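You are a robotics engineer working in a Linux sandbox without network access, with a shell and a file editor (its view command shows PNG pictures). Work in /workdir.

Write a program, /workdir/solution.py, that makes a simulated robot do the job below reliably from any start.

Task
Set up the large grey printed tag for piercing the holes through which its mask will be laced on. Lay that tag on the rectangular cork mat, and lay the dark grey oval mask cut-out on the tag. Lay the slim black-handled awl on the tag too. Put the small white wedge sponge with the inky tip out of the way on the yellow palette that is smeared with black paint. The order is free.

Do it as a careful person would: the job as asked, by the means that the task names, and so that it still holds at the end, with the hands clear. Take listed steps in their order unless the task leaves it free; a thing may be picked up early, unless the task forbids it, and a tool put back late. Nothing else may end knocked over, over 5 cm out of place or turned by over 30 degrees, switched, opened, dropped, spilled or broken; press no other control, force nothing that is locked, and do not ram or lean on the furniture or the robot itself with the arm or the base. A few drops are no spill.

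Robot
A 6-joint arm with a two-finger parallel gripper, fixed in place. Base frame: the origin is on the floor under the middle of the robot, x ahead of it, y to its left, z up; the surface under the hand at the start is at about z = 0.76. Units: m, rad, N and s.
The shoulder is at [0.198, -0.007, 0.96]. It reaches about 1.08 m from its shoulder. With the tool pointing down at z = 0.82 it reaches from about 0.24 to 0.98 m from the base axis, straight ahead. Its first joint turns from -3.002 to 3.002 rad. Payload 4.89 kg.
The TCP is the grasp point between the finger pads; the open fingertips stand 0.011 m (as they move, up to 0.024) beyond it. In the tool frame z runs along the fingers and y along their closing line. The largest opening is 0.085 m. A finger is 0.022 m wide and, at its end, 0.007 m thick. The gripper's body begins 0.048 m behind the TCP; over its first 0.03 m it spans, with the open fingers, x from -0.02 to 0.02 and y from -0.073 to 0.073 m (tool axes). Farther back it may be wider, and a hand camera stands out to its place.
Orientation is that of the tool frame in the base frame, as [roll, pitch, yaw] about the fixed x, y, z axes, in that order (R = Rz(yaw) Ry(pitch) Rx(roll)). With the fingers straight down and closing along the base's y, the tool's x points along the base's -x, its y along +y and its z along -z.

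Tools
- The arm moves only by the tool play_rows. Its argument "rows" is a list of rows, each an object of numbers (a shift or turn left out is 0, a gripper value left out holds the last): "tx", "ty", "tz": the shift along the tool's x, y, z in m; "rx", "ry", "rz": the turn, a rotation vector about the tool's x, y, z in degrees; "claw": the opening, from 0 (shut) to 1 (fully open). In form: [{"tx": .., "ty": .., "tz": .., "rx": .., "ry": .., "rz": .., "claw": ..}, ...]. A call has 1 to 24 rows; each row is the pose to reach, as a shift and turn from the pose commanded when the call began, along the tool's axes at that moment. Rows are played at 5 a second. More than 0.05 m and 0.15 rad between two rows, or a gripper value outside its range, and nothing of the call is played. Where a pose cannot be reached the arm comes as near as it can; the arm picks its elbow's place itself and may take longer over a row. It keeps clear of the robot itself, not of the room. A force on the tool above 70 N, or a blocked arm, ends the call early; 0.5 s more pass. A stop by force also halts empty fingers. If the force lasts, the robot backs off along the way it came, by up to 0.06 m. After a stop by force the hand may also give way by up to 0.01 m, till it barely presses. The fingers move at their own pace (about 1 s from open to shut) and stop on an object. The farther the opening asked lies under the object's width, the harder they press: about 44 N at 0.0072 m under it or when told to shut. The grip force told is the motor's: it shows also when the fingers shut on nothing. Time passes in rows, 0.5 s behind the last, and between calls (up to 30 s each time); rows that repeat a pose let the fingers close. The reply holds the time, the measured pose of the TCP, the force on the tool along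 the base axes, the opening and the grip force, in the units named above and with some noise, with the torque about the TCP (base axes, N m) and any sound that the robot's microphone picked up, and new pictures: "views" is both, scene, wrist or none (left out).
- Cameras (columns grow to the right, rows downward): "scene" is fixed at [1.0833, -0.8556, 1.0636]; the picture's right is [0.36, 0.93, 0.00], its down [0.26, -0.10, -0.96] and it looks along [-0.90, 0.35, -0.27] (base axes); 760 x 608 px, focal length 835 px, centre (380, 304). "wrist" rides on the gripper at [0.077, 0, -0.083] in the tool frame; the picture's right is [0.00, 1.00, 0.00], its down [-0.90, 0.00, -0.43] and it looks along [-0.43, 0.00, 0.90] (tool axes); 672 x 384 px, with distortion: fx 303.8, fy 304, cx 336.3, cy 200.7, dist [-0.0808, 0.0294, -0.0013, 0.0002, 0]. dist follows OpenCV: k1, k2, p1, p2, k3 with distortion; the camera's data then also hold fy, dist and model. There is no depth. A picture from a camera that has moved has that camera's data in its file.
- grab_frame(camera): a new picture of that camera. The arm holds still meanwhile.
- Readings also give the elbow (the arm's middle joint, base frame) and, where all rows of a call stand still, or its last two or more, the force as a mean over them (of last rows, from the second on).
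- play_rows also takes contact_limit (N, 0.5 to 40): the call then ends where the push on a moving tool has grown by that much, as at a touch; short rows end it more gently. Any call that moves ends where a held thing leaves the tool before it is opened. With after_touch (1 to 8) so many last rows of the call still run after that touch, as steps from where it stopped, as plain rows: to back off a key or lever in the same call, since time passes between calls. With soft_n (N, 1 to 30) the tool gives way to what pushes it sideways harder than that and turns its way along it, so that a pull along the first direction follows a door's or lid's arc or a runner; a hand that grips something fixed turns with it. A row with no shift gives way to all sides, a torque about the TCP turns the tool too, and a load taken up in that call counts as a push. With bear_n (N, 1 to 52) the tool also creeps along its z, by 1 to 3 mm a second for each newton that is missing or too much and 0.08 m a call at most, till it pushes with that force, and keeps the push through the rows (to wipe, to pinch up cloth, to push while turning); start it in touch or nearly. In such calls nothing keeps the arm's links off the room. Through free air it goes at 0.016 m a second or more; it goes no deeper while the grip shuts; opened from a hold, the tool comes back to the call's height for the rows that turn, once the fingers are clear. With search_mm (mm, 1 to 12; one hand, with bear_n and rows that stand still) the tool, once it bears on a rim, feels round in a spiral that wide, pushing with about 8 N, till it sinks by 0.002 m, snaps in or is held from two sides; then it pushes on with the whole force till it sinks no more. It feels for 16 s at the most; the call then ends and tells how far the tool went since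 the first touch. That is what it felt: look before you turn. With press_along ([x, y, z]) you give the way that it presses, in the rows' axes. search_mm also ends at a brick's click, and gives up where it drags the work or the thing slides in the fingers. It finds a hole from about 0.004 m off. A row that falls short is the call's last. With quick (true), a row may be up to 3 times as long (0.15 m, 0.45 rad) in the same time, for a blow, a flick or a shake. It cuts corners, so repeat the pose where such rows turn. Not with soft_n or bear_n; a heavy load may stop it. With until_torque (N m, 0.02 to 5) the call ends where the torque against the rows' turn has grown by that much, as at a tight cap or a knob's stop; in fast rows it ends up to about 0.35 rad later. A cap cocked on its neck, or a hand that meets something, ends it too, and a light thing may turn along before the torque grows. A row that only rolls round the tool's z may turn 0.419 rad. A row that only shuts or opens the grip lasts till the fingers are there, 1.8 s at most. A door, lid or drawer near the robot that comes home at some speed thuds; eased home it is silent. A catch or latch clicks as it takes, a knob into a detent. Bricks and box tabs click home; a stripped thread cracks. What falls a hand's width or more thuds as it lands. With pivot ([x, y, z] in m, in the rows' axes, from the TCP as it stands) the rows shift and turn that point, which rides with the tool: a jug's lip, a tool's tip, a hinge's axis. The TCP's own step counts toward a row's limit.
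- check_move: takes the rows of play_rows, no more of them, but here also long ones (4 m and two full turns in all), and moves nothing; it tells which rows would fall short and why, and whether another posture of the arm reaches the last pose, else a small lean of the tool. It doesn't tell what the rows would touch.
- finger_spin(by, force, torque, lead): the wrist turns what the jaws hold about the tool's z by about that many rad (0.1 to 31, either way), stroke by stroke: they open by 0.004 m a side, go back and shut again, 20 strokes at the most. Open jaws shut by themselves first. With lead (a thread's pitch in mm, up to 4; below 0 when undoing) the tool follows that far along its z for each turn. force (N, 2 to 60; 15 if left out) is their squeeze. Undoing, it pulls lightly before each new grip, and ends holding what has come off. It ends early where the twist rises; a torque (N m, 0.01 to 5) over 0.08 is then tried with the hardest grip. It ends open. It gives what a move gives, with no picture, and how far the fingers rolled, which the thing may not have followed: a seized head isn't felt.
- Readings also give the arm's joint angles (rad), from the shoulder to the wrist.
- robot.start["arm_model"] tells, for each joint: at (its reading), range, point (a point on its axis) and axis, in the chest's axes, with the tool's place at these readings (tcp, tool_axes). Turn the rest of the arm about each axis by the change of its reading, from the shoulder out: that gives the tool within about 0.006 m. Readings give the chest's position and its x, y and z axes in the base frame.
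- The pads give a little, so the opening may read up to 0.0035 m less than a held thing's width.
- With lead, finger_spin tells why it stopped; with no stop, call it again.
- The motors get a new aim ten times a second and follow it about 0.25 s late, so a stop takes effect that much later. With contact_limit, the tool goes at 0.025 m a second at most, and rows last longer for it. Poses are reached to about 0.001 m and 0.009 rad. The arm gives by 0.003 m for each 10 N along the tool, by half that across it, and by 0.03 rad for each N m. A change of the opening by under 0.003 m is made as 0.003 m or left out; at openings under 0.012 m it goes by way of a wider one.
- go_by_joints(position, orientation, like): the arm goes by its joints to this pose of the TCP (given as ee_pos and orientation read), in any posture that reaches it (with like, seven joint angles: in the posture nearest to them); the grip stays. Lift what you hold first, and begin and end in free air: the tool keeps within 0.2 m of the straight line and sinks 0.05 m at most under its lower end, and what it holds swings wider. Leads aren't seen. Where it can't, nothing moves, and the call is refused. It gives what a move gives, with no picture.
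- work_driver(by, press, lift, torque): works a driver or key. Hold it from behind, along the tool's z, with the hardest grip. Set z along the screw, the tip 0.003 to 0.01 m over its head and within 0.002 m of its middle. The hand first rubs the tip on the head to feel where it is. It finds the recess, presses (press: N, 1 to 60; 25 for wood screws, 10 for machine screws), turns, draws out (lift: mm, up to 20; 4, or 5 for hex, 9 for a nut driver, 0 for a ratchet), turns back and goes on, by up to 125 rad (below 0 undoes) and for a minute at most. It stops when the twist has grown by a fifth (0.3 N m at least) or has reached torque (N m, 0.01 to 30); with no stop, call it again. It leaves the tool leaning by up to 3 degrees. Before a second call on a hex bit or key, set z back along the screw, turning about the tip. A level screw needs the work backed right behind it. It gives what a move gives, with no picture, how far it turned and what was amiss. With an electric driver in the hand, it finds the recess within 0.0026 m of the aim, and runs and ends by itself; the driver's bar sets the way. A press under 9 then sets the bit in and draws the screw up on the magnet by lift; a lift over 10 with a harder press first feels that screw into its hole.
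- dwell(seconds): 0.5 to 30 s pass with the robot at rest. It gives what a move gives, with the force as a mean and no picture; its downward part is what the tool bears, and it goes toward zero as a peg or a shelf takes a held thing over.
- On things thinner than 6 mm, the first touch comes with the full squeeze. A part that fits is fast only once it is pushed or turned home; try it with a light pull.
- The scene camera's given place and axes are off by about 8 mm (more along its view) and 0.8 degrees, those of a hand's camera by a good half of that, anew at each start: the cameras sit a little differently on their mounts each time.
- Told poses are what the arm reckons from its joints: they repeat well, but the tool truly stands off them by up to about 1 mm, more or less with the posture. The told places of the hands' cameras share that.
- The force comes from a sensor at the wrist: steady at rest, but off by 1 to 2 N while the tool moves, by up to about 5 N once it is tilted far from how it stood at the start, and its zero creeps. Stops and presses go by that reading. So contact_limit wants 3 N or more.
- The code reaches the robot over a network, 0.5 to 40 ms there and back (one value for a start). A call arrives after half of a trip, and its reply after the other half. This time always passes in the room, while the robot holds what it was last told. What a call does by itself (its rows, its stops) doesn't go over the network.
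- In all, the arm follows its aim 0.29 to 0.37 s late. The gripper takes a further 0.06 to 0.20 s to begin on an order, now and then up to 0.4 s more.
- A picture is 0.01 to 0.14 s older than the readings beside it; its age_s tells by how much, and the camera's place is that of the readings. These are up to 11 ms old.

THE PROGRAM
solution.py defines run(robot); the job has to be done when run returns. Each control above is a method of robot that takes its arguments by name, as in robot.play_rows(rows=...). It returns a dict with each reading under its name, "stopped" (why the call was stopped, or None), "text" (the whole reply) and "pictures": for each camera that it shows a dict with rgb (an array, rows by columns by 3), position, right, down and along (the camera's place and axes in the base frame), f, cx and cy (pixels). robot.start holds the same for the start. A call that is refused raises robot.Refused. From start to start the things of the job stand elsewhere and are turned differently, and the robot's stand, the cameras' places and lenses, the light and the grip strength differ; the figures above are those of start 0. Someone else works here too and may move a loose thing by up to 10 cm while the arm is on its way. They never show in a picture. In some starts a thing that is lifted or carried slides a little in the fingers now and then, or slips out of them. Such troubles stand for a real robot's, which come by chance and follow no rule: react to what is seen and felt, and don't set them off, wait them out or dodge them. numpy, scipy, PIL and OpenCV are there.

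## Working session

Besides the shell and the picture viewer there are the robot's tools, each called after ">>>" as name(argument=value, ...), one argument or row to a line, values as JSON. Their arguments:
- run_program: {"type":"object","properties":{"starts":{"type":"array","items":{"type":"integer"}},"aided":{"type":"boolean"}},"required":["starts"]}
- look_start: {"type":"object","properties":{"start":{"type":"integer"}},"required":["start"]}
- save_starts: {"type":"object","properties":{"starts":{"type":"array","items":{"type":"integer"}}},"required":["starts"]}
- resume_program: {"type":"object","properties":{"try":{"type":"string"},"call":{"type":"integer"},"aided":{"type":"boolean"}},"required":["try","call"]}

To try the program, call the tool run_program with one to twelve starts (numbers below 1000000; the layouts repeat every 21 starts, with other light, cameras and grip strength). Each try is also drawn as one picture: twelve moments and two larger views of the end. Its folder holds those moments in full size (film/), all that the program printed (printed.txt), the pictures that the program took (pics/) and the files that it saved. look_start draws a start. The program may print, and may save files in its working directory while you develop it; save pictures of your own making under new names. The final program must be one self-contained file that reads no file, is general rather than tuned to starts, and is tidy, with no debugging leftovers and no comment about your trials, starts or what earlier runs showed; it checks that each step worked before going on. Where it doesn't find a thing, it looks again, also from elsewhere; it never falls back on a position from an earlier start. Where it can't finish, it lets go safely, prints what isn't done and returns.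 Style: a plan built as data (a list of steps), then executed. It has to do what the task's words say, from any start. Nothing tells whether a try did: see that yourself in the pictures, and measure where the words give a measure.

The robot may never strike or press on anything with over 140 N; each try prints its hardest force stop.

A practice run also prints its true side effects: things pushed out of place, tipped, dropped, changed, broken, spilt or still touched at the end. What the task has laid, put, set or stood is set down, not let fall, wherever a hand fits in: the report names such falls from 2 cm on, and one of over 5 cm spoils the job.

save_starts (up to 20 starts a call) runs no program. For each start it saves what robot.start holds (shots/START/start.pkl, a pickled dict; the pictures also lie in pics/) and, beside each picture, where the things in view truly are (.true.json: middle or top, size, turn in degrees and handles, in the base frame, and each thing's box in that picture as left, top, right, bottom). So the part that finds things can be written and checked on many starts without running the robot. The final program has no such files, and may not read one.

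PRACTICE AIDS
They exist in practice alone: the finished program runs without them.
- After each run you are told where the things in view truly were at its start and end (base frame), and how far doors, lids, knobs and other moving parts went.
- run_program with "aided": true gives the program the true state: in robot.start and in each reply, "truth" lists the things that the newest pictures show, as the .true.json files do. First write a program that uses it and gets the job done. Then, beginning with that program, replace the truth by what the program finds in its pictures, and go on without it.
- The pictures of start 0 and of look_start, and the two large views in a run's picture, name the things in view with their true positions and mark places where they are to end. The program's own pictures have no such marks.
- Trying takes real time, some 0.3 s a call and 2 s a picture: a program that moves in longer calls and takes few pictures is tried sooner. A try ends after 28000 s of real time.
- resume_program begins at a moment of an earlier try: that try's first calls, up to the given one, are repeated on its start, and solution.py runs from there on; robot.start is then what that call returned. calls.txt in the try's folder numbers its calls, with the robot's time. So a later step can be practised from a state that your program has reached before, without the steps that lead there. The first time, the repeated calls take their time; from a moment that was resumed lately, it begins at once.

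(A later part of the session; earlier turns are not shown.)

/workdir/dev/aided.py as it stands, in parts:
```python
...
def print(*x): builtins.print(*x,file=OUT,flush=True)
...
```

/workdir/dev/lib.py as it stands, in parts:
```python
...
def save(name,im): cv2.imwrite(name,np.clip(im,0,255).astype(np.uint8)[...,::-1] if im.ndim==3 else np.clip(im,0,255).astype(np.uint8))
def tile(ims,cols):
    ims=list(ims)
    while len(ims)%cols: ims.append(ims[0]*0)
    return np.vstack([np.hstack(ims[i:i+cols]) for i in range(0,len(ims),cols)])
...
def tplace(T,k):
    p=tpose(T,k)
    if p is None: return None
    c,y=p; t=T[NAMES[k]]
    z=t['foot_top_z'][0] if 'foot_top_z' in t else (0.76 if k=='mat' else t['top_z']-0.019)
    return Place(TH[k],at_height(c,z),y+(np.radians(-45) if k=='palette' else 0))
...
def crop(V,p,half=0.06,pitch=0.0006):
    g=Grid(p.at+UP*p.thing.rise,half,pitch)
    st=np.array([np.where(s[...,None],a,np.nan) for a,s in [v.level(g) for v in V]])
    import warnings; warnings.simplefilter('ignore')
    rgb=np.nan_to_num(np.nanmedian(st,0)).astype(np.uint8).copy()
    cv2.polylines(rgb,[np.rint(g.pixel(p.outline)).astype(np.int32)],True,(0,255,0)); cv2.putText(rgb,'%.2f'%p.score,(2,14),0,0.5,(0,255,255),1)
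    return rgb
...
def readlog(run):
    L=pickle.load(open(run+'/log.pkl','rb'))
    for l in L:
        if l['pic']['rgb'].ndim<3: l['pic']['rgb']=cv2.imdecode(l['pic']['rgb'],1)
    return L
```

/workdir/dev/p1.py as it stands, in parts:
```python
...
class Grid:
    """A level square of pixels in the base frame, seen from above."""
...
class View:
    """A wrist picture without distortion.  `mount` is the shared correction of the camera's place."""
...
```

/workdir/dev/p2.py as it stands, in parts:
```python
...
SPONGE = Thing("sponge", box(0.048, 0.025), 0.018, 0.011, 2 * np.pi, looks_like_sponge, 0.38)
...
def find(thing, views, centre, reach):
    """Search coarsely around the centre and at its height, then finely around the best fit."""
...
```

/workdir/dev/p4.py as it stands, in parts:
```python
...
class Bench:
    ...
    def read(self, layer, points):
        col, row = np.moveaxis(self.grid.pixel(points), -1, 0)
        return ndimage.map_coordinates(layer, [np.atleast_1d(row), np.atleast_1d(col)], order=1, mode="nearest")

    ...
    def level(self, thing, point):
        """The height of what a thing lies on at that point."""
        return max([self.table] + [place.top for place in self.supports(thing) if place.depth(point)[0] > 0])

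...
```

```bash
cd /workdir; cat dev/p6.py dev/p7.py
```

```text
# ------------------------------------------------------ moving and looking

WANTED_ROOM = 0.014


def look_pose(point, height, yaw, opening, slant=np.zeros(3)):
    """The camera over the point, which then shows in the part of the picture that the fingers leave free."""
    axes = turn(slant) @ leaning(yaw, 0, 13)
    return Pose(point + turn(slant) @ UP * height - axes @ CAMERA_AT, axes, opening)


class Scout:
    """Travels over the table without touching anything, and keeps track of the things on it."""

    def __init__(self, robot):
        self.robot, self.arm = robot, Arm(robot)
        self.mount = np.zeros(6)
        self.bench = None
        self.grip = None
        self.fresh = []
        self.seen_in = {}
        self.doubted = {}
        scene = robot.start["pictures"]["scene"]
        ray = np.add(scene["along"], np.multiply(scene["down"], (0.6 * len(scene["rgb"]) - scene["cy"]) / scene["f"]))
        self.centre = scene["position"] + ray * (TABLE_GUESS - scene["position"][2]) / ray[2]

    @property
    def idle_opening(self):
        return self.grip.shut if self.grip else FULL_OPENING

    def route(self, goal, floor, aside):
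        """Up to the floor, across, and down; None if that is out of reach.  A load goes with a bow to one side."""
        chain, start = self.arm.chain, self.arm.aim
        ends, (first, last) = zip(self.arm.raised(start, floor), self.arm.raised(goal, floor))
        line, rotation = ends[1].at - ends[0].at, turn_between(start.axes, goal.axes)
        halfway = turn_between(start.axes @ turn(rotation / 2), chain.forward((first + last) / 2)[1])
        count = int(max(np.abs(last - first).max() / 0.11, (np.linalg.norm(line) + 2 * abs(aside)) / 0.025)) + 1
        way = [ends[0]]
        for part in np.arange(1, count) / count:
            at, axes = chain.forward(first + (last - first) * part)[:2]
            if self.grip:
                at = ends[0].at + line * part + heading(bearing(line) + np.pi / 2) * aside * np.sin(np.pi * part)
                axes = start.axes @ turn(rotation * part) if np.linalg.norm(halfway) < 1.2 else axes
            way.append(Pose(at, axes, start.opening + (goal.opening - start.opening) * part))
        if self.grip and any(chain.solve(pose) is None for pose in way[2::3]):
            return None
        return way + [ends[1], goal]

    def clearance(self, pose, tops):
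        """The least room around the hand and its load."""
        if not self.grip:
            return room(balls_at(pose), tops)
        balls = balls_at(pose, self.grip.load)
        return min(room(balls, tops), self.bench.over_table(balls))

    def overflight(self, way):
        """The share of the way on which the load hangs over something that stands on the table."""
        points = np.vstack([pose.world(self.grip.load[:, :3]) for pose in way])
        return float(np.mean(self.bench.read(self.bench.heights, points) > 0.013))

    def travel(self, goal):
        """An empty hand goes high over everything; a load stays low, and goes round what stands in its way."""
        start = self.arm.aim
        floor = min(start.at[2], goal.at[2])
        if not self.grip and gap(start.at, goal.at) > 0.03:
            floor = max(floor, self.centre[2] + 0.14)
        tops = self.bench.obstacles(self.grip and self.grip.thing) if self.bench else np.zeros((0, 3))
        ends = [(pose.at, self.clearance(pose, tops) - 0.003) for pose in (start, goal)]
        bows = (0, 0.04, -0.04, 0.08, -0.08, 0.12, -0.12) if self.grip else (0,)
        choices = [(lift + 0.3 * abs(bow), lift, bow) for lift in np.arange(0, 0.2, 0.02) for bow in bows]
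        best, least_cost = None, np.inf
        for effort, lift, bow in sorted(choices):
            way = self.route(goal, floor + lift, bow) if effort < least_cost else None
            if way:
                wanted = [min([0.018] + [spare + 0.15 * gap(pose.at, at) for at, spare in ends]) for pose in way]
                lack = max(np.subtract(wanted, [self.clearance(pose, tops) for pose in way]).max(), 0)
                cost = effort + 25 * lack + (0.5 * self.overflight(way) if self.grip else 0)
                if lack < 0.01 and cost < least_cost:
                    best, least_cost = way, cost
                    chosen = lift, bow  #DEV
        if best is None:
            raise Trouble("there is no free way for the hand")
        dev('travel', np.round(goal.at, 3), 'lift %.2f aside %.2f room %.3f' % (*chosen, min(self.clearance(p, tops) for p in best))) if self.grip else 0  #DEV
        self.arm.move(*best, stride=0.03 if self.grip else 0.045)
        self.arm.settle()

    def choose(self, options, *ignored, least=-0.003):
        """Of (cost, poses, result), the result with the best balance of cost and room that is in reach."""
        chain, tops = self.arm.chain, self.bench.obstacles(*ignored)
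        best, best_value = None, -np.inf
        for cost, poses, result in sorted(options, key=lambda option: option[0]):
            if WANTED_ROOM - cost <= best_value:
                break
            poses = poses() if callable(poses) else poses
            spare = min([WANTED_ROOM] + [room(balls_at(pose), tops) for pose in poses])
            stops = sum(any(pose.is_near(stop, 0.05, 0.15) for pose in poses) for stop in self.arm.blocked)
            cost += 0.01 * stops
            if spare < least or stops > 2 or spare - cost <= best_value:
                continue
            solutions = (chain.solve(pose, JOINT_SPARE) for pose in poses)
            angles = list(itertools.takewhile(lambda q: q is not None, solutions))
            if len(angles) == len(poses):
                wrists = np.vstack([chain.wrist_balls(q) for q in angles])
                cost += 0.008 * (np.ptp(angles, axis=0)[5] > np.pi)
                if spare - cost > best_value and min(room(wrists, tops), self.bench.over_table(wrists)) > 0:
                    best, best_value = result, spare - cost
                    self.why = 'room %.4f cost %.4f' % (spare, cost)  #DEV
        return best

    def picture(self):
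        view = View(self.robot.grab_frame(camera="wrist")["pictures"]["wrist"], self.mount, self.arm.pose.opening)
        devshot(self, view)  #DEV
        return view

    def arc(self, farther, facing):
        """Six camera poses on an arc around the robot, about the part of the table that the scene camera faces."""
        chain, poses = self.arm.chain, []
        distance, middle = gap(self.centre, chain.base), bearing(self.centre - chain.base)
        for angle in middle + np.radians(np.arange(-35, 36, 2)):
            points = (chain.base + heading(angle) * (distance + farther - nearer) + UP * self.centre[2]
                      for nearer in np.arange(0, 0.2, 0.02))
            choices = (look_pose(point, 0.36, angle + facing, self.idle_opening) for point in points)
            poses += itertools.islice(filter(chain.reaches, choices), 1)
        return [poses[round(index)] for index in np.linspace(0, len(poses) - 1, 6)] if poses else []

    def survey(self):
        """Pictures of the table from three arcs."""
        views = []
        for farther, facing in ((-0.16, 1.5 * np.pi), (0.03, np.pi), (0.2, 0.5 * np.pi)):
            poses = self.arc(farther, facing)
            if poses and gap(poses[-1].at, self.arm.aim.at) < gap(poses[0].at, self.arm.aim.at):
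                poses.reverse()
            for pose in poses:
                self.travel(pose)
                views.append(self.picture())
        return views

    def touch_down(self, pose, deeper=0.012):
        """Lower the hand to just over the pose, then on until it meets something."""
        self.arm.move(pose.moved(UP * 0.009), stride=0.015)
        stopped = self.arm.play([pose.moved(-UP * deeper)], stride=0.002, contact_limit=3.5)
        if not stopped or "changed by" not in stopped:
            raise Trouble(stopped or "nothing was felt where the surface should be")

    def feel_table(self):
        """The table's height, by a light touch on a bare spot; a second spot is tried if the first one surprises."""
        bench, touched = self.bench, []
        bare = ~bench.contours & (bench.litter == 0) & (bench.insets > 0.03)
        spots = bench.grid.points(ndimage.distance_transform_edt(bare) * bench.grid.pitch > 0.02, 10)
        for _ in range(2):
            poses = [standing(spot, downward(bearing(self.arm.chain.base - spot)), [0.03], bench.table + 0.015)
                     for spot in spots if all(gap(spot, other) > 0.1 for other in touched)]
            options = [(0.05 * gap(pose.at, self.centre), [pose.moved(UP * 0.04), pose], pose) for pose in poses]
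            pose = self.choose(options)
            if pose is None:
                break
            self.travel(pose.moved(UP * 0.04))
            self.touch_down(pose, 0.03)
            touched.append(self.arm.pose.at - UP * finger_reach(pose.opening))
            self.arm.move(pose.moved(UP * 0.04))
            if abs(touched[0][2] - bench.table) < 0.002:
                break
        return min((point[2] for point in touched), default=bench.table)

    def chart(self, views):
        """Map the table anew and search it for the things whose places are not known."""
        earlier, self.bench = self.bench, Bench(views, self.centre)
        known = earlier.places
        for thing in (MAT, PALETTE, TAG, MASK, AWL, SPONGE):
            place = known.get(thing) or self.bench.search(thing, views)
            devplace('survey', place)  #DEV
            if thing in known or place.score >= 0.8 * thing.least_score:
                self.bench.take_out(place)
                self.bench.places[thing] = place
        if known:
            self.bench.strewn |= earlier.strewn
            self.bench.gather()

    def explore(self):
        """Learn the camera's mount, the table and the places of all things."""
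        self.arm.leave_mast()
        self.arm.move(self.arm.raised(self.arm.aim, self.centre[2] + 0.24)[0].opened(FULL_OPENING))
        views = self.survey()
        self.mount[:] = calibrate(views, self.centre)
        self.bench = Bench(views, self.centre)
        self.centre = at_height(self.centre, self.feel_table())
        self.mount[:] = calibrate(views, self.centre)
        dev('table %.4f' % self.centre[2], np.round(self.mount, 4))  #DEV
        self.chart(views)

    def look(self, place, apart_from):
        """A picture of a place from above, taken well away from these earlier ones."""
        outward = heading(bearing(place.at - self.arm.chain.base) - np.pi / 2)
        along = heading(bearing(place.at - self.arm.chain.base))
        slants = [outward * b for b in (0, 0.2, 0.4)]
        slants += [along * a + outward * b for a in (0.3, -0.3) for b in (0, 0.25)]
        height = 0.25 + 0.5 * place.thing.radius
        options = []
        for yaw, slant in itertools.product(np.radians(np.arange(0, 360, 15)), slants):
            pose = look_pose(place.at, height, yaw, self.idle_opening, slant)
            camera = pose.world(CAMERA_AT)
            breadth = np.abs((place.outline - place.at) @ heading(yaw)).max()
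            cost = (0.02 * np.linalg.norm(slant) + 0.5 * max(breadth - 0.065, 0)
                    + 0.002 * np.linalg.norm(turn_between(self.arm.aim.axes, pose.axes))
                    + sum(max(0.12 - gap(camera, view.told_at), 0) for view in apart_from))
            options.append((cost, [pose], pose))
        pose = self.choose(options)
        if pose is None:
            raise Trouble(f"the camera cannot get over the {place.thing.name}")
        self.travel(pose)
        self.fresh.append(self.picture())
        return self.fresh[-1]

    def spot(self, expected, views, reach):
        """The best fit near the expected place, at the height that the thing has there."""
        thing, bench = expected.thing, self.bench
        near, far = (find(thing, views[-1:], expected.at, radius) for radius in (0.012, reach))
        place = near if near.is_like(expected, 0.01) and near.score > 0.8 * far.score else far
        level = bench.level(thing, place.at)
        if thing is MASK and len(views) > 1:
            place = max((views[-1].slid(place, z) for z in np.arange(bench.table, bench.table + 0.08, 0.001)),
                        key=lambda p: likeness(views[-2:], p.outline, Grid(p.at + UP * thing.rise, 0.06, 0.001)) or 0)
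            level = place.at[2] if bench.is_raised(place) else bench.level(thing, place.at)
        if abs(level - expected.at[2]) > 0.002:
            place = find(thing, views[-1:], views[-1].slid(place, level).at, 0.02)
        devplace('spot', place)  #DEV
        return views[-1].slid(place, level)

    def follow(self, expected):
        """A thing's place from a picture that shows all of it; looks from up to four sides.  None if it is gone."""
        thing, views, known = expected.thing, [], expected
        for attempt in range(4):
            reusable = [view for view in self.fresh if not views and view.shows(expected)]
            views.append(reusable[-1] if reusable else self.look(expected, views))
            if thing is MASK and attempt == 0 and self.bench.is_raised(expected):
                views.append(self.look(expected, views))
            place = self.spot(expected, views, 0.13 if attempt < 2 else 0.2)
            unmoved = place.is_like(known, 0.01)
            if place.score >= thing.least_score * (0.7 if unmoved else 1):
                if views[-1].shows(place) and (unmoved or thing is not MASK or len(views) > 1):
                    self.seen_in[thing] = views[-1]
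                    return place
                expected = place
        return None

    def locate(self, thing):
        """Where a thing lies now.  Looks where it was, then from other sides, then all over the table."""
        place = self.follow(self.bench.places[thing]) if thing in self.bench.places else None
        if place is None:
            self.bench.places.pop(thing, None)
            self.chart(self.survey())
            place = self.follow(self.bench.places[thing]) if thing in self.bench.places else None
        if place is None:
            raise Trouble(f"the {thing.name} is nowhere to be seen")
        self.bench.places[thing] = place
        return place

    def confirm(self, thing):
        """A last look before touching: raises Trouble if the thing seems moved, unless that just proved wrong."""
        place, doubted = self.bench.places[thing], self.doubted.pop(thing, None)
        grid = Grid(place.at + UP * thing.rise, thing.radius + 0.02, 0.001)
        alike = likeness([self.seen_in[thing], self.picture()], place.outline, grid, slack=2)
        dev('confirm', thing.name, alike and round(alike, 2))  #DEV
        self.fresh = []
        if alike is not None and alike < 0.3 and not (doubted and doubted.is_like(place, 0.004)):
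            self.doubted[thing] = place
            raise Trouble(f"the {thing.name} has been moved")

# ---------------------------------------------------------------- handling
< truncated lines 271-329 >
... {place.thing.name} is not in the fingers")

    def lay(self, goal, support=None):
        """Carry the load to the goal, lower it until it touches, and let go."""
        arm, grip = self.arm, self.grip
        aim = goal if isinstance(grip, Pinch) else grip.aimed(goal)
        self.travel(placed(grip.carrying, aim).moved(UP * 0.025))
        dev('over', goal.thing.name, arm.reading['opening'], arm.reading['finger_force'])  #DEV
        if not self.feel_load():
            raise Trouble(f"the {goal.thing.name} is no longer in the fingers")
        if support:
            self.confirm(support)
        there = placed(grip.carrying, aim)
        if isinstance(grip, Pinch):
            arm.move(there.moved(UP * 0.009), stride=0.015)
            arm.play([there], stride=0.002, contact_limit=3.5)
        else:
            self.touch_down(there)
        dev('touch dz %.4f' % (arm.pose.at[2] - there.at[2]), arm.reading['contact_force'])  #DEV
        self.bench.places[goal.thing], self.grip, self.fresh = goal, None, []
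        if isinstance(grip, Pinch):
            arm.set_opening(grip.release)
            arm.move(arm.aim.moved(UP * 0.02), stride=0.005)
        else:
            arm.set_opening(grip.WIDE)
            arm.move(*(placed(pose, aim) for pose in grip.letting_down()), stride=0.004, swing=0.06)
        arm.move(placed(grip.laying()[0 if isinstance(grip, Pinch) else -1], aim), stride=0.025)

    def move_thick(self, thing, goals, support=None):
        """The awl and the sponge are pinched from above."""
        place = self.locate(thing)
        plan = self.plan_transfer(place, list(pinches(thing)), goals)
        if plan is None:
            raise Trouble(f"the hand does not fit in at the {thing.name} or where it is to go")
        dev('plan', thing.name, self.why, 'grip cost %.4f' % plan[0].cost)  #DEV
        self.take(place, plan[0])
        self.lay(plan[1], support)

    def free_bites(self, place, margin):
        """The bites at which the lower finger passes the table by this margin."""
        return [bite for bite in bites(place.thing)
                if all(self.bench.over_table(balls_at(placed(pose, place))) > margin for pose in bite.taking()[1:])]

    def pushing(self, stretch):
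        """The poses and the force that slide a card: from behind its rim, or by a drag on its face, on a bare track."""
        bench, place = self.bench, stretch[0]
        direction = bearing(place.own(stretch[-1].at))
        ahead, left, opening = heading(direction), heading(direction + np.pi / 2), 0.3 * max(place.thing.width, 0.06)
        rear, tips = (place.thing.outline @ ahead[:2]).min(), np.outer([-1, 0, 1], left) * (opening / 2 + 0.007)
        styles = []
        for share, aside in itertools.product((0.4, 0, 0.7, -0.4, -0.7), (0, 0.02, -0.02, 0.05, -0.05)):
            point = ahead * rear * share + left * aside
            if place.depth(place.world(point + tips)).min() > 0.001:
                styles.append((0.01 + 0.004 * abs(share - 0.4) + 0.1 * abs(aside), [point] * 4, DRAG_FORCE))
        square = abs(np.sin(direction * (2 if place.thing is TAG else 1))) + abs(stretch[-1].yaw - place.yaw) < 0.001
        behind = place.world(np.vstack([ahead * (rear - back) + tips for back in (0.01, 0.03)]))
        if square and place.at[2] < bench.table + 0.004 and not bench.taken(behind, place.thing).any():
            styles.append((0, np.outer(rear - np.linspace(0.017, 0.011, 4), ahead), PUSH_FORCE))
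        options = []
        for cost, points, force in styles:
            track = np.vstack([there.world(point + tips) for there, point in zip(stretch, points)])
            if bench.inset(track).min() <= 0:
                continue
            cost += 0.05 * bench.read(bench.litter, track).mean()
            for flip, tilt in itertools.product((0, np.pi), (0, 12, -12, 24, -24)):
                axes = leaning(direction + flip, 0, tilt)
                way = [placed(standing(point, axes, [opening], 0), there) for there, point in zip(stretch, points)]
                poses = [way[0].moved(UP * 0.06)] + way
                options.append((cost + 0.0004 * abs(tilt) + 0.0001 * flip, poses, (way, force)))
        return self.choose(options, AWL, place.thing)

    def stroke(self, thing, way, force):
        """Move the fingertips along the table with a steady force on it, so that they neither ride up nor slip."""
        arm = self.arm
        self.travel(way[0].moved(UP * 0.06))
        unloaded = arm.reading["contact_force"][2]
        self.confirm(thing)
        self.touch_down(way[0])
        for last, pose in zip(way, way[1:]):
            missing = force - (arm.reading["contact_force"][2] - unloaded)
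            dev('   push F %.1f z %.4f' % (force - missing, arm.pose.at[2]))  #DEV
            pressed = arm.aim.moved(-UP * np.clip(0.0003 * missing, -0.001, 0.00035 * force))
            onward = pose.moved(UP * (pressed.at[2] - pose.at[2]))
            with contextlib.suppress(Slip):
                arm.move(pressed, onward, stride=0.005, swing=0.04, contact_limit=force + 14)
            card, twist = self.bench.places[thing], turn_between(last.axes, pose.axes) @ last.axes[2]
            self.bench.places[thing] = Place(thing, card.at + pose.at - last.at, card.yaw + twist)
        lifted = arm.aim.moved(UP * 0.006 + 0.001 * heading(bearing(way[0].at - way[-1].at)))
        with contextlib.suppress(Slip):
            arm.move(lifted)
        arm.move(lifted.moved(UP * 0.06))

    def plan_slide(self, place, goals):
        """The cheapest slide to where the card can be taken: its first stroke, and the points that it needs clear."""
        bench, hazards = self.bench, self.bench.hazards(place)
        best, least_cost = None, np.inf
        for effort, end, margin in sorted(bench.brinks(place), key=lambda brink: brink[0]):
            if effort >= least_cost:
                break
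            slides = []
            for bow in (0, 0.04, -0.04, 0.08, -0.08):
                stretches = slide(place, end, bow)
                way = sum(stretches, [])
                if bench.inset([there.at for there in way]).min() > min(bench.inset([place.at, end.at])) - 0.002:
                    swept = bench.grid.stencil(*(np.vstack([a.outline, b.outline]) for a, b in zip(way, way[1:])))
                    slides.append((effort + 25 * abs(bow) + hazards[swept].sum(), stretches, swept))
            slides = sorted((option for option in slides if option[0] < least_cost), key=lambda option: option[0])
            grips = self.free_bites(end, margin) if slides else []
            roomy = self.plan_transfer(end, grips, goals, AWL, least=0.006)
            plan = roomy or self.plan_transfer(end, grips, goals, AWL)
            for cost, stretches, swept in slides if plan else []:
                cost += 0 if roomy else 0.5
                if cost < least_cost and all(map(self.pushing, stretches)):
                    hand = np.vstack([balls_at(placed(pose, end))[:, :3] for pose in plan[0].taking()])
                    needed = np.vstack([bench.grid.points(swept, 2), hand[hand[:, 2] < bench.table + 0.035]])
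                    best, least_cost = (self.pushing(stretches[0]), needed), cost
                    why = 'slide cost %.1f effort %.1f to %s twist %.0f stretches %d F %.1f' % (cost, effort, np.round(end.at[:2], 3), np.degrees(end.yaw - place.yaw), len(stretches), best[0][1])  #DEV
        if best is None:
            raise Trouble(f"there is no way to slide the {place.thing.name} to the table's edge")
        dev(why)  #DEV
        return best

    def in_the_way(self, points):
        """The awl or the sponge, if it lies on the table among these points."""
        for thing in (AWL, SPONGE):
            place = self.bench.places.get(thing)
            if place and place.at[2] < self.bench.table + 0.004 and place.depth(points).max() > -0.14:
                place = self.locate(thing)
                if place.depth(points).max() > -0.014:
                    return place
        return None

    def move_card(self, thing, goals, support):
        """A card is taken where it overhangs; from the bare table it is first slid to the edge, a stretch at a time."""
        goals = list(goals)
        for _ in range(12):
            place = self.locate(thing)
            plan = self.plan_transfer(place, self.free_bites(place, 0.004), goals)
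            if plan:
                dev('plan', thing.name, self.why, 'bite', round(np.degrees(plan[0].yaw + place.yaw)), round(plan[0].aside, 3), plan[0].side, 'lay', round(np.degrees(wrap(plan[0].yaw + plan[1].yaw))))  #DEV
                self.take(place, plan[0])
                return self.lay(plan[1], support)
            if self.bench.is_raised(place):
                break
            stroke, needed = self.plan_slide(place, goals)
            blocking = self.in_the_way(needed)
            if blocking:
                self.move_thick(blocking.thing, out_of_the_way(self.bench, blocking, needed))
            else:
                self.stroke(thing, *stroke)
        raise Trouble(f"the fingers cannot get under the {thing.name}")

    def straighten(self, card, support):
        """Push the corner of a card that sticks out the most back to the rim of its support."""
        corners = support.own(card.outline)
        beyond = np.abs(corners) - [support.thing.length / 2, support.thing.width / 2]
        options = []
        for corner, axis in zip(*np.nonzero(beyond > 0.3 * beyond.max())):
            outward, sideways = np.eye(2)[[axis, 1 - axis]] * np.sign(corners[corner])
            point = support.world(corners[corner] - sideways * 0.012 + outward * 0.018)
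            direction = bearing(support.world(-outward) - support.at)
            for flip, tilt in itertools.product((0, np.pi), (0, 12, -12, 24, -24, 36, -36)):
                axes = leaning(direction + flip, 0, tilt)
                first = standing(at_height(point, card.at[2]), axes, [0.012], self.bench.table)
                shift = heading(direction) * min(beyond[corner, axis] + 0.017 - 0.011 / np.cos(np.radians(tilt)), 0.07)
                cost = 0.0003 * abs(tilt) + 0.5 * (beyond.max() - beyond[corner, axis])
                way = [first.moved(shift * part) for part in (0, 0.5, 1)]
                options.append((cost, [first.moved(UP * 0.06)] + way, (way, 2.5)))
        stroke = self.choose(options, card.thing)
        if stroke is None:
            raise Trouble(f"the hand cannot get at the {card.thing.name}'s rim")
        self.stroke(card.thing, *stroke)

    def overhang(self, step):
        """How far the thing's core sticks out over its support, as the pictures show it now."""
        support, place = self.locate(step.onto), self.locate(step.thing)
        return -support.depth(place.world(step.thing.outline * step.core)).min()

    def advance(self, step):
        """One try at a step."""
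        if self.grip and self.grip.thing is not step.thing:
            return self.let_go()
        support = self.locate(step.onto)
        if self.grip:
            plan = self.plan_transfer(None, [self.grip], step.goals(self))
            return self.lay(plan[1], step.onto) if plan else self.let_go()
        if step.thing is TAG and support.depth(self.locate(TAG).filled()).max() > 0.02:
            return self.straighten(self.bench.places[TAG], support)
        (self.move_card if step.thing in (TAG, MASK) else self.move_thick)(step.thing, step.goals(self), step.onto)

    def prepare(self):
        """Explore the table; returns what stands against that, or None."""
        for _ in range(3):
            try:
                return self.explore()
            except (Trouble, self.robot.Refused) as trouble:
                dev('TROUBLE', str(trouble)[:150])  #DEV
                problem = str(trouble)
                self.back_off()
        return problem

    def perform(self, step):
        """Work at a step until the pictures show it done; returns what stands against that, or None."""
        problem = None
        for attempt in range(10):
            try:
                places = self.bench.places
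                near = all(thing in places for thing in (step.thing, step.onto)) and \
                    places[step.onto].depth(places[step.thing].at)[0] > -0.02
                if near and not self.grip:
                    overhang = self.overhang(step)
                    dev('overhang', step.thing.name, round(overhang, 4))  #DEV
                    if overhang < 0.003 + 0.001 * attempt:
                        return None
                    problem = f"it sticks out by {overhang:.3f} m"
                if attempt < 9:
                    self.advance(step)
            except (Trouble, self.robot.Refused) as trouble:
                dev('TROUBLE', str(trouble)[:150])  #DEV
                problem = str(trouble)
                self.back_off()
        self.let_go()
        return problem or "it is not on there"

    def back_off(self):
        """After trouble: find out whether the load is still there, and rise clear."""
        arm, self.fresh = self.arm, []
        arm.settle()
        if self.grip and not self.feel_load():
            thing, self.grip = self.grip.thing, None
            below = arm.aim.at + arm.aim.axes[:, 2] * 0.03
            self.bench.places[thing] = Place(thing, at_height(below, self.bench.level(thing, below)), 0)
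        if not self.grip:
            arm.play([arm.aim.opened(max(arm.aim.opening, 0.03))] * 2)
        floor = min(arm.aim.at[2] + (0.02 if self.grip else 0.06), self.centre[2] + 0.14)
        arm.play([arm.raised(arm.aim, floor)[0]], stride=0.01)

    def let_go(self):
        """Set a load down on whatever is under it."""
        arm = self.arm
        if self.grip:
            arm.play([arm.aim.moved(-UP * 0.2)], stride=0.004, contact_limit=3.5)
            arm.play([arm.aim.opened(0.036)] * 3)
            self.back_off()


def both_ends(taking, laying, goal):
    """All poses of a transfer that have to be free and in reach."""
    return [placed(pose, goal) for pose in laying] + taking


# -------------------------------------------------------------------- plan

PLAN = [
    Step(TAG, MAT, square_on_mat, 1.0),
    Step(MASK, TAG, on_far_half, 0.6),
    Step(AWL, TAG, beside_mask, 0.6),
    Step(SPONGE, PALETTE, on_paint, 0.5),
]


def run(robot):
    """Do the plan's steps, then go through them once more to see that each still holds."""
    worker = Worker(robot)
    problem = worker.prepare()
    if problem:
        print(f"Nothing is done ({problem}).")
        return
    problems = {}
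    for step in PLAN + PLAN:
        dev('== %s  t=%s' % (step, worker.arm.reading['time_s']))  #DEV
        if not problems.get(step.thing):
            problems[step.thing] = "its support is not in place" if problems.get(step.onto) else worker.perform(step)
    for step in PLAN:
        if problems[step.thing]:
            print(f"Not done: {step} ({problems[step.thing]}).")
```

```bash
cd /workdir; cat dev/tail.py dev/hooks.py dev/lib.py dev/brief.py; ls dev; for s in 171 172 174; do echo == $s; cat runs/046_start$s/out.txt; done
```

```text
# ---- dev logging
import pickle, traceback
EXCL=None
OUT=open('out.txt','w'); LOG=[]; TRUTH={}; NOW={}
NAMES=dict(tag='printed tag',mat='cork piercing mat',mask='mask cut-out',awl='awl',sponge='wedge sponge',palette='paint palette')
def dev(*x): print(*x,file=OUT,flush=True)
def devshot(w,view): LOG[-1].update(pos=w.arm.pose.at,rot=w.arm.pose.axes,opening=w.arm.pose.opening,mount=w.mount.copy(),tag='survey' if w.bench is None else 'look'); w.bench and dev('  pic',len(LOG)-1)
def devplace(label,p):
    t=TRUTH.get(NAMES[p.thing.name]); e=''
    if t: e='err %.0fmm'%(1000*gap(p.at,t.get('centre',t.get('top'))))
    dev('  %s %s %.2f'%(label,p.thing.name,p.score),np.round(p.at,4),'%.0f'%np.degrees(wrap(p.yaw)),e)
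class Spy:
    def __init__(s,r): s.r=r; s.start=r.start; s.Refused=r.Refused; s.n=0
    def __getattr__(s,k):
        def call(**kw):
            rep=getattr(s.r,k)(**kw); s.n+=1
            if rep.get('stopped') and 'changed by' not in rep['stopped']: dev('  STOP call',s.n,rep['stopped'][:200])
            if 'out of reach' in rep.get('text','') or 'short' in rep.get('text',''): dev('  SHORT call',s.n,rep['joint angles'],rep['text'][:400].replace('\n',' | '))
            if k=='grab_frame': LOG.append(dict(pic=rep['pictures'][kw['camera']],truth=rep.get('truth'),call=s.n))
            for t in rep.get('truth') or []:
                n=t['name']
                if n=='blank tag' or 'top' in t and n!='cork piercing mat' or 'centre' in t and n=='cork piercing mat': continue
                c=np.array(t.get('centre',t.get('top')))
                if k=='grab_frame' or 'play' in k:
                    o=NOW.get(n)
                    if o is None: NOW[n]=c
                    elif np.linalg.norm(o-c)>0.004 and k=='grab_frame': dev('     [moved call %d] %s'%(s.n,n),o,'->',c,t.get('yaw'),t.get('tilt')); NOW[n]=c
                TRUTH[n]=t
            return rep
        return call
DROP={}; SHOVE=False
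#HOOKS
_run=run
def run(robot):
    try: _run(Spy(robot))
    except Exception: dev(traceback.format_exc()); print('CRASH',traceback.format_exc()[-300:])
    for l in LOG: l['pic']=dict(l['pic'],rgb=cv2.imencode('.jpg',np.ascontiguousarray(l['pic']['rgb']),[cv2.IMWRITE_JPEG_QUALITY,99,cv2.IMWRITE_JPEG_SAMPLING_FACTOR,cv2.IMWRITE_JPEG_SAMPLING_FACTOR_444])[1])
    pickle.dump(LOG,open('log.pkl','wb'))

RNG=None
def rng(w):
    global RNG
    if RNG is None: RNG=np.random.default_rng(int(abs(w.robot.start['pictures']['scene']['position'][0])*1e7)+SEED)
    return RNG
_travel=Scout.travel
def travel(self,goal):
    if self.grip and self.grip.thing.name in DROP:
        lo,hi=DROP.pop(self.grip.thing.name); f=rng(self).uniform(lo,hi); dev('TEST drop at %.2f'%f)
        arm=self.arm; mv=arm.move
        def part(*way,**k):
            mv(*way[:max(1,int(len(way)*f))],**k); o=arm.aim
            arm.play([o.opened(0.05)]*4)
            if not isinstance(self.grip,Pinch):
                arm.play([arm.aim.moved(-arm.aim.axes[:,2]*0.05)],quick=True,stride=0.1)
            arm.play([arm.aim.opened(0)]*3)
            raise Trouble('test: the held thing left the tool')
        arm.move=part
        try: _travel(self,goal)
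        finally: del arm.move
    _travel(self,goal)
Scout.travel=travel
_explore=Scout.explore
def explore(self):
    _explore(self)
    if SHOVE:
        p=self.bench.places[TAG]; r=rng(self)
        while 1:
            sh=heading(r.uniform(0,6.28))*r.uniform(0.05,0.11); a=r.uniform(-1,1)*SHOVE
            q=Place(TAG,p.at+sh,p.yaw+a)
            if not self.bench.taken(q.filled(),TAG).any(): break
        dev('TEST shove',np.round(sh,3),round(np.degrees(a)))
        first=standing(p.at,downward(p.yaw+np.pi/2),[0.04],p.at[2])
        if not self.arm.chain.reaches(first): first=standing(p.at,downward(p.yaw-np.pi/2),[0.04],p.at[2])
        self.travel(first.moved(UP*0.06)); self.touch_down(first); o=self.arm.aim.moved(-UP*0.004)
        e=Pose(o.at+sh,turn(UP*a)@o.axes,o.opening)
        for _ in range(4):
            if not self.arm.play([e],stride=0.005,swing=0.04): break
        self.arm.play([self.arm.aim.moved(UP*0.01)]); self.arm.move(self.arm.aim.moved(UP*0.07))
Scout.explore=explore

RESUME=None
_init=Scout.__init__
def init(self,robot):
    if RESUME is None: return _init(self,robot)
    now=robot.start; robot.start=pickle.load(open('/workdir/shots/%d/start.pkl'%(RESUME%21),'rb')); _init(self,robot)
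    self.arm.reading=now; self.arm.aim=self.arm.pose
Scout.__init__=init

def only_look():
    global _run
    def _run(robot):
        w=Worker(robot); w.prepare()
        t=TRUTH[NAMES['mask']]; c=np.array(t['centre']); dev('truth',t)
        p=Place(MASK,c,0); v=w.look(p,[]); w.look(p,[v])

TOPPLE=0
_take=Worker.take
def take(self,place,grip):
    global TOPPLE
    _take(self,place,grip)
    if place.thing is SPONGE and TOPPLE:
        TOPPLE-=1; arm=self.arm; r=rng(self)
        o=arm.aim.moved(np.array([0.09,0.09,0.035])); arm.move(o)
        for yaw in r.permutation(np.arange(0,360,20)):
            s=r.choice([-1,1]); ax=turn(UP*np.radians(yaw))@turn(heading(place.yaw)*s*np.radians(62))@o.axes
            at=np.array([o.at[0]+r.uniform(-.02,.08),o.at[1]+r.uniform(-.02,.06),self.bench.table+0.045]); p=Pose(at,ax,o.opening)
            if self.choose([(0,[p,p.opened(0.045),p.moved(UP*0.06)],True)],SPONGE,least=0.005) and self.bench.over_table(balls_at(p.opened(0.045)))>0.003 and abs(wrap(np.radians(yaw)))<1.8: break
        dev('TEST topple',yaw,s); arm.move(o.moved(UP*0.05),p.moved(UP*0.06),p); arm.set_opening(0.045); arm.move(arm.aim.moved(-ax[:,2]*0.04)); arm.set_opening(0.0195)
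        raise Trouble('test: toppled')
Worker.take=take
import pickle, glob, time, sys, os
for f in sorted(glob.glob('/workdir/dev/p[0-9].py')):
    if os.path.basename(f)<=os.environ.get('UPTO','p9.py'): exec(compile(open(f).read(),f,'exec'))
RUNS=sorted(glob.glob('/workdir/runs/011_*'))+['/workdir/runs/010_start20']
def load(run, cal=True):
    L=pickle.load(open(run+'/log.pkl','rb')); mount=np.zeros(6); T={}
    for l in L:
        l['view']=View(l['pic'],mount,l['opening'])
        l['T']={t['name']:t for t in (l.get('truth') or []) if not (t['name'] in ('printed tag','paint palette') and 'top' in t)}
        if l['tag']=='survey': T.update(l['T'])
    z=0.76
    if cal:
        if not os.path.exists(run+'/cal.pkl'):
            pickle.dump(calibrate([l['view'] for l in L if l['tag']=='survey'], np.array([0.38,-0.58,0.76])),open(run+'/cal.pkl','wb'))
        mount[:]=pickle.load(open(run+'/cal.pkl','rb'))
    return L,T,z
def save(name,im): cv2.imwrite(name,np.clip(im,0,255).astype(np.uint8)[...,::-1] if im.ndim==3 else np.clip(im,0,255).astype(np.uint8))
def tile(ims,cols):
    ims=list(ims)
    while len(ims)%cols: ims.append(ims[0]*0)
    return np.vstack([np.hstack(ims[i:i+cols]) for i in range(0,len(ims),cols)])
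NAMES=dict(tag='printed tag',mat='cork piercing mat',mask='mask cut-out',awl='awl',sponge='wedge sponge',palette='paint palette')
def tpose(T,k):
    t=T.get(NAMES[k])
    if t is None: return None
    c=np.array(t.get('centre',t.get('top')),float)
    if k=='sponge':
        K=np.array(t['corners']); y=bearing(K[0]-K[3]+K[1]-K[2])
    else: y=np.radians(t['yaw']+(90 if k in('tag','mask') else 0))
    return c,y
def patch(v,c,y,hx,hy,res):
    u,w=np.meshgrid(np.arange(-hx,hx,res),np.arange(hy,-hy,-res))
    r,s=v.sample(c+u[...,None]*heading(y)+w[...,None]*heading(y+np.pi/2)); r[~s]*=0.5
    r[len(r)//2,::8]=(0,255,0); r[::8,r.shape[1]//2]=(0,255,0)
    return r
EXCL=None
TH=dict(tag=TAG,mat=MAT,mask=MASK,awl=AWL,sponge=SPONGE,palette=PALETTE)
def tplace(T,k):
    p=tpose(T,k)
    if p is None: return None
    c,y=p; t=T[NAMES[k]]
    z=t['foot_top_z'][0] if 'foot_top_z' in t else (0.76 if k=='mat' else t['top_z']-0.019)
    return Place(TH[k],at_height(c,z),y+(np.radians(-45) if k=='palette' else 0))
def both(k,V,centre,reach,t):
    global EXCL
    EXCL=None; p=find(TH[k],V,at_height(centre,t.at[2]),reach); EXCL=t.at; q=find(TH[k],V,at_height(centre,t.at[2]),reach); EXCL=None
    return p,q
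def crop(V,p,half=0.06,pitch=0.0006):
    g=Grid(p.at+UP*p.thing.rise,half,pitch)
    st=np.array([np.where(s[...,None],a,np.nan) for a,s in [v.level(g) for v in V]])
    import warnings; warnings.simplefilter('ignore')
    rgb=np.nan_to_num(np.nanmedian(st,0)).astype(np.uint8).copy()
    cv2.polylines(rgb,[np.rint(g.pixel(p.outline)).astype(np.int32)],True,(0,255,0)); cv2.putText(rgb,'%.2f'%p.score,(2,14),0,0.5,(0,255,255),1)
    return rgb
RUNS2=sorted(glob.glob('/workdir/runs/014_*'))
def dev(*a): print(*a)
def devplace(label,p): print(' ',label,p.thing.name,'%.2f'%p.score,np.round(p.at,4),'%.0f'%np.degrees(wrap(p.yaw)))
def devshot(*a): pass
class FakeRobot:
    def __init__(s,n): s.start=pickle.load(open(f'/workdir/shots/{n%21}/start.pkl','rb'))
def offline(run,redo=False):
    """Worker with the bench of a run"""
    run=glob.glob('/workdir/runs/'+run+'*')[0]
    L=readlog(run); w=Worker(FakeRobot(int(run.split('start')[1])))
    w.mount[:]=L[-1]['mount']
    for l in L: l['view']=View(l['pic'],w.mount,l['opening'])
    V=[l['view'] for l in L if l['tag']=='survey']
    w.centre[2]=float(open(run+'/out.txt').readline().split()[1])
    f=run+'/bench.pkl'
    if redo or not os.path.exists(f):
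        w.bench=Bench(V,w.centre)
        for thing in (MAT, PALETTE, TAG, MASK, AWL, SPONGE):
            place = w.bench.search(thing, V); devplace('survey',place)
            if place.score >= thing.least_score: w.bench.take_out(place); w.bench.places[thing] = place
        b=w.bench; d=dict(b.__dict__); d['places']={t.name:(p.at,p.yaw,p.score) for t,p in b.places.items()}; d['grid']=b.grid.__dict__
        pickle.dump(d,open(f,'wb'))
    d=pickle.load(open(f,'rb')); b=w.bench=Bench.__new__(Bench); b.__dict__.update(d); b.grid=Grid(**d['grid'])
    b.places={TH[k]:Place(TH[k],*v) for k,v in d['places'].items()}
    return w,L,V
def benchpic(w,V,name='/tmp/b.png',extra=None):
    b=w.bench; g=Grid(b.grid.centre,b.grid.half,0.001)
    st=np.array([np.where(s[...,None],a,np.nan) for a,s in [v.level(g) for v in V]],np.float16)
    import warnings; warnings.simplefilter('ignore')
    rgb=np.nan_to_num(np.nanmedian(st,0)).astype(np.uint8).copy()
    for p in b.clutter:
        c=cv2.applyColorMap(np.uint8([[min((p[2]-b.table)/0.15,1)*255]]),cv2.COLORMAP_JET)[0,0][::-1]
        cv2.circle(rgb,tuple(np.rint(g.pixel(p)).astype(int).tolist()),1,c.tolist(),-1)
    for p in b.places.values(): cv2.polylines(rgb,[np.rint(g.pixel(p.outline)).astype(np.int32)],True,(0,255,0))
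    if extra is not None:
        for p in extra: cv2.circle(rgb,tuple(np.rint(g.pixel(p)).astype(int).tolist()),1,(255,0,255),-1)
    save(name,rgb)
def scatter(title,*sets,size=420,equal=True):
    P=np.vstack([s for s,_ in sets]); lo,hi=P.min(0),P.max(0); sp=(hi-lo)*1.05
    if equal: sp[:]=sp.max()
    im=np.full((size,size,3),255,np.uint8)
    for S,col in sets:
        for p in S: u=(p-lo)/sp*(size-20)+10; cv2.circle(im,(int(u[0]),size-int(u[1])),1+(col[0]>0),col,-1)
    cv2.putText(im,'%s x%.2f..%.2f y%.2f..%.2f'%(title,lo[0],lo[0]+sp[0],lo[1],lo[1]+sp[1]),(4,14),0,0.45,(0,0,0),1)
    return im

def readlog(run):
    L=pickle.load(open(run+'/log.pkl','rb'))
    for l in L:
        if l['pic']['rgb'].ndim<3: l['pic']['rgb']=cv2.imdecode(l['pic']['rgb'],1)
    return L
import sys,glob,re
for d in sorted(glob.glob('/workdir/runs/'+sys.argv[1]+'*')):
    L=open(d+'/out.txt').read().replace('np.float64','').split('\n')
    print('###',d[14:],L[0][:12])
    print('  confirm',' '.join('%s:%s'%(l.split()[1][:3],l.split()[2]) for l in L if l.startswith('confirm')))
    print('  plans',' | '.join(re.sub(r' cost [-0-9.]+| grip|plan |room ','',l) for l in L if l.startswith('plan')))
    print('  F',' '.join(l.split()[-1] for l in L if l.startswith(('took sponge','over sponge'))),'travel',' '.join('%s/%s'%(l.split()[-5],l.split()[-1]) for l in L if l.startswith('travel')),'over',' '.join(l.split()[-1] for l in L if l.startswith('overhang')))
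    low={}
    for l in L:
        m=re.match(r'  (spot|survey) (\w+) ([0-9.]+)',l)
        if m: low.setdefault(m[2],[]).append(float(m[3]))
    print('  min',{k:min(v) for k,v in low.items()})
    n={}
    for l in L:
        m=re.match(r' +\[moved call \d+\] ([a-z -]+) \[',l)
        if m: n[m[1]]=n.get(m[1],0)+1
        if 'TROUBLE' in l or 'Error' in l: print('  ',l[:140])
    print('  moved',n)
aided.py
base.py
brief.py
ed.py
hooks.py
lib.py
ortho.py
p0.py
p1.py
p2.py
p3.py
p4.py
p5.py
p6.py
p7.py
sheet.py
somestart.pkl
story.py
sum.sh
tail.py
== 171
table 0.7599 [ 0.0003 -0.0016 -0.0037  0.0072  0.0002  0.0043]
  survey mat 0.93 [ 0.6654 -0.6148  0.7599] 45 err 0mm
  survey palette 0.57 [ 0.303  -0.7592  0.7599] 180 err 3mm
  survey tag 0.86 [ 0.4198 -0.5176  0.7599] 133 err 1mm
  survey mask 0.82 [ 0.4248 -0.6649  0.8019] -45 err 1mm
  survey awl 0.89 [ 0.1586 -0.4948  0.7599] 73 err 9mm
  survey sponge 0.52 [ 0.2206 -0.5864  0.7599] -17 err 10mm
== lay the sponge on the palette  t=72.6
  pic 18
  spot palette 0.75 [ 0.301  -0.7608  0.7599] 2 err 1mm
  pic 19
  spot sponge 0.75 [ 0.2251 -0.5864  0.7599] -14 err 5mm
plan sponge room 0.0140 cost 0.0074 grip cost 0.0062
  pic 20
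confirm sponge 0.93
took sponge 0.0197 0.4
TEST topple 40 1
TROUBLE test: toppled
     [moved call 66] wedge sponge [ 0.23  -0.588  0.767] -> [ 0.338 -0.442  0.767] None None
  pic 21
  spot palette 0.73 [ 0.301  -0.7608  0.7599] 2 err 1mm
  pic 22
  spot sponge 0.69 [ 0.3319 -0.4424  0.7609] 2 err 6mm
plan sponge room 0.0140 cost 0.0024 grip cost 0.0024
  pic 23
confirm sponge 0.5
took sponge 0.0197 0.9
travel [ 0.312 -0.75   0.821] lift 0.04 aside 0.08 room 0.011
over sponge 0.0197 1.4
     [moved call 76] wedge sponge [ 0.338 -0.442  0.767] -> [ 0.308 -0.75   0.8  ] None None
  pic 24
confirm palette 0.58
touch dz 0.0008 [-0.1, -0.2, -0.2]
     [moved call 83] wedge sponge [ 0.308 -0.75   0.8  ] -> [ 0.308 -0.751  0.775] None None
  pic 25
  spot palette 0.64 [ 0.3002 -0.7604  0.7599] 3 err 1mm
  spot sponge 0.49 [ 0.3014 -0.7514  0.7689] -2 err 7mm
overhang sponge -0.022
== lay the sponge on the palette  t=179.3
  spot palette 0.64 [ 0.3006 -0.76    0.7599] 2 err 1mm
  spot sponge 0.49 [ 0.3007 -0.7514  0.7689] -2 err 7mm
overhang sponge -0.0223
== 172
table 0.7605 [ 0.0019 -0.0011 -0.0032  0.0049 -0.0059 -0.0007]
  survey mat 0.93 [ 0.6652 -0.6159  0.7605] 45 err 1mm
  survey palette 0.49 [ 0.3032 -0.7599  0.7605] 180 err 3mm
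  survey tag 0.87 [ 0.42   -0.5179  0.7605] 133 err 1mm
  survey mask 0.85 [ 0.4251 -0.6654  0.8035] -45 err 1mm
  survey awl 0.81 [ 0.156  -0.4911  0.7605] -119 err 10mm
  survey sponge 0.60 [ 0.2252 -0.5883  0.7605] -17 err 5mm
== lay the sponge on the palette  t=71.8
  pic 18
  spot palette 0.73 [ 0.3016 -0.7607  0.7605] 0 err 2mm
  pic 19
  spot sponge 0.73 [ 0.2252 -0.5868  0.7605] -14 err 5mm
plan sponge room 0.0124 cost 0.0052 grip cost 0.0040
  pic 20
confirm sponge 0.4
took sponge 0.0199 1.3
TEST topple 40 1
TROUBLE test: toppled
     [moved call 64] wedge sponge [ 0.23  -0.588  0.767] -> [ 0.391 -0.447  0.768] None None
  pic 21
  spot palette 0.74 [ 0.3016 -0.7607  0.7605] 0 err 2mm
  pic 22
  spot sponge 0.73 [ 0.3865 -0.4491  0.7615] 29 err 5mm
plan sponge room 0.0140 cost 0.0024 grip cost 0.0024
  pic 23
confirm sponge 0.51
took sponge 0.0199 1.1
travel [ 0.311 -0.752  0.822] lift 0.04 aside 0.08 room 0.010
over sponge 0.0199 1.3
     [moved call 75] wedge sponge [ 0.391 -0.447  0.768] -> [ 0.304 -0.752  0.799] None None
  pic 24
confirm palette 0.56
touch dz 0.0007 [0.0, 0.1, 0.1]
     [moved call 82] wedge sponge [ 0.304 -0.752  0.799] -> [ 0.307 -0.752  0.775] None None
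  pic 25
  spot palette 0.71 [ 0.3016 -0.7607  0.7605] 0 err 2mm
  spot sponge 0.17 [ 0.4047 -0.7262  0.7605] 75 err 101mm
  pic 26
  spot sponge 0.78 [ 0.2986 -0.7516  0.7695] -12 err 8mm
overhang sponge -0.0201
== lay the sponge on the palette  t=186.6
  spot palette 0.40 [ 0.304  -0.7607  0.7605] -2 err 4mm
  spot sponge 0.78 [ 0.2986 -0.7516  0.7695] -12 err 8mm
overhang sponge -0.02
== 174
table 0.7604 [ 0.0078  0.0018  0.0064 -0.0003  0.0015 -0.    ]
  survey mat 0.92 [ 0.7003 -0.5796  0.7604] 45 err 1mm
  survey palette 0.46 [ 0.3387 -0.7236  0.7604] 0 err 4mm
  survey tag 0.85 [ 0.4543 -0.4816  0.7604] 133 err 1mm
  survey mask 0.74 [ 0.4598 -0.6295  0.8024] -45 err 1mm
  survey awl 0.80 [ 0.1875 -0.4728  0.7604] 33 err 10mm
  survey sponge 0.57 [ 0.2619 -0.5528  0.7604] -19 err 3mm
== lay the sponge on the palette  t=71.6
  pic 18
  spot palette 0.71 [ 0.3367 -0.7252  0.7604] 2 err 1mm
  pic 19
  spot sponge 0.75 [ 0.2597 -0.5513  0.7604] -14 err 6mm
plan sponge room 0.0118 cost 0.0048 grip cost 0.0036
  pic 20
confirm sponge 0.93
took sponge 0.018 1.7
TEST topple 20 -1
  SHORT call 56 [-1.141, 0.922, 0.0, 2.327, 4.353, 1.546, 1.719] time_s: 133.5 | ee_pos: [0.4191, -0.4494, 0.8079] | orientation: [2.042, -0.143, 0.384] | contact_force: [0.5, -0.2, 2.1] | moment: [0.18, 0.17, 0.0] | opening: 0.0447 | finger_force: 0.1 | joint angles: [-1.141, 0.922, 0.0, 2.327, 4.353, 1.546, 1.719] | elbow: [0.2069, -0.3049, 1.2171] | out of reach, approached as far as the arm can: row 1 (row 1: the arm would meet the robot's body; short by 0.015 m and 0.0 rad)
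TROUBLE the arm fell short
     [moved call 63] wedge sponge [ 0.265 -0.553  0.767] -> [ 0.437 -0.476  0.768] None None
  pic 21
  spot palette 0.74 [ 0.3359 -0.7252  0.7604] 3 err 1mm
  pic 22
  spot sponge 0.75 [ 0.4317 -0.4787  0.7614] 27 err 6mm
plan sponge room 0.0140 cost 0.0024 grip cost 0.0024
  pic 23
confirm sponge 0.51
took sponge 0.018 1.4
travel [ 0.346 -0.716  0.822] lift 0.04 aside 0.04 room 0.008
over sponge 0.018 1.2
     [moved call 73] wedge sponge [ 0.437 -0.476  0.768] -> [ 0.342 -0.717  0.801] None None
  pic 24
confirm palette 0.45
touch dz 0.0000 [0.4, 0.0, -0.1]
     [moved call 80] wedge sponge [ 0.342 -0.717  0.801] -> [ 0.347 -0.724  0.775] None None
  pic 25
  spot palette 0.73 [ 0.3367 -0.7252  0.7604] 2 err 1mm
  spot sponge 0.18 [ 0.3411 -0.7237  0.7694] -2 err 6mm
  pic 26
  spot sponge 0.71 [ 0.3403 -0.7229  0.7694] -12 err 7mm
overhang sponge -0.0275
== lay the sponge on the palette  t=182.2
  spot palette 0.33 [ 0.3387 -0.7244  0.7604] 0 err 3mm
  spot sponge 0.71 [ 0.3403 -0.7229  0.7694] -12 err 7mm
overhang sponge -0.0283
```

```bash
cd /workdir; ls runs/046_start173 runs/046_start173/pics | head -60; cat > /tmp/a.py <<'E'
exec(open('/workdir/dev/lib.py').read())
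run='/workdir/runs/046_start173'
L=readlog(run); m=L[18]['mount']
V=[View(l['pic'],m,l['opening']) for l in L]
T={}
for l in L[:18]:
    for t in l['truth'] or []: T[t['name']]=t
print(T['wedge sponge'])
t=tplace(T,'sponge'); t.at[2]=0.7602
print(t.at,np.degrees(t.yaw))
p=find(SPONGE,V[:18],t.at,0.015); print(p.at,p.yaw,p.score)
ims=[crop(V[:18],p,0.07,0.0006)]
for v in V[:18]:
    if v.level(Grid(p.at,0.03,0.002))[1].mean()>0.7:
        q=find(SPONGE,[v],t.at,0.015); ims.append(crop([v],q,0.07,0.0006))
save('/tmp/a.png',tile(ims,5))
E
python3 /tmp/a.py
```

```text
runs/046_start173:
calls.txt
film
film.png
log.pkl
out.txt
pics
printed.txt
solution.py

runs/046_start173/pics:
000_scene.json
000_scene.png
000_wrist.json
000_wrist.png
004_wrist.json
004_wrist.png
007_wrist.json
007_wrist.png
009_wrist.json
009_wrist.png
011_wrist.json
011_wrist.png
014_wrist.json
014_wrist.png
016_wrist.json
016_wrist.png
019_wrist.json
019_wrist.png
021_wrist.json
021_wrist.png
023_wrist.json
023_wrist.png
026_wrist.json
026_wrist.png
028_wrist.json
028_wrist.png
030_wrist.json
030_wrist.png
033_wrist.json
033_wrist.png
035_wrist.json
035_wrist.png
037_wrist.json
037_wrist.png
040_wrist.json
040_wrist.png
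042_wrist.json
042_wrist.png
044_wrist.json
044_wrist.png
053_wrist.json
053_wrist.png
056_wrist.json
056_wrist.png
058_wrist.json
058_wrist.png
060_wrist.json
060_wrist.png
063_wrist.json
{'name': 'wedge sponge', 'centre': [0.23, -0.588, 0.767], 'corners': [[0.24, -0.603, 0.762], [0.252, -0.579, 0.764], [0.209, -0.572, 0.765], [0.199, -0.591, 0.761]], 'top_z': 0.779}
[ 0.23   -0.588   0.7602] -12.745289473132868
[ 0.2255 -0.585   0.7602] 5.78 0.2642398178577423
```

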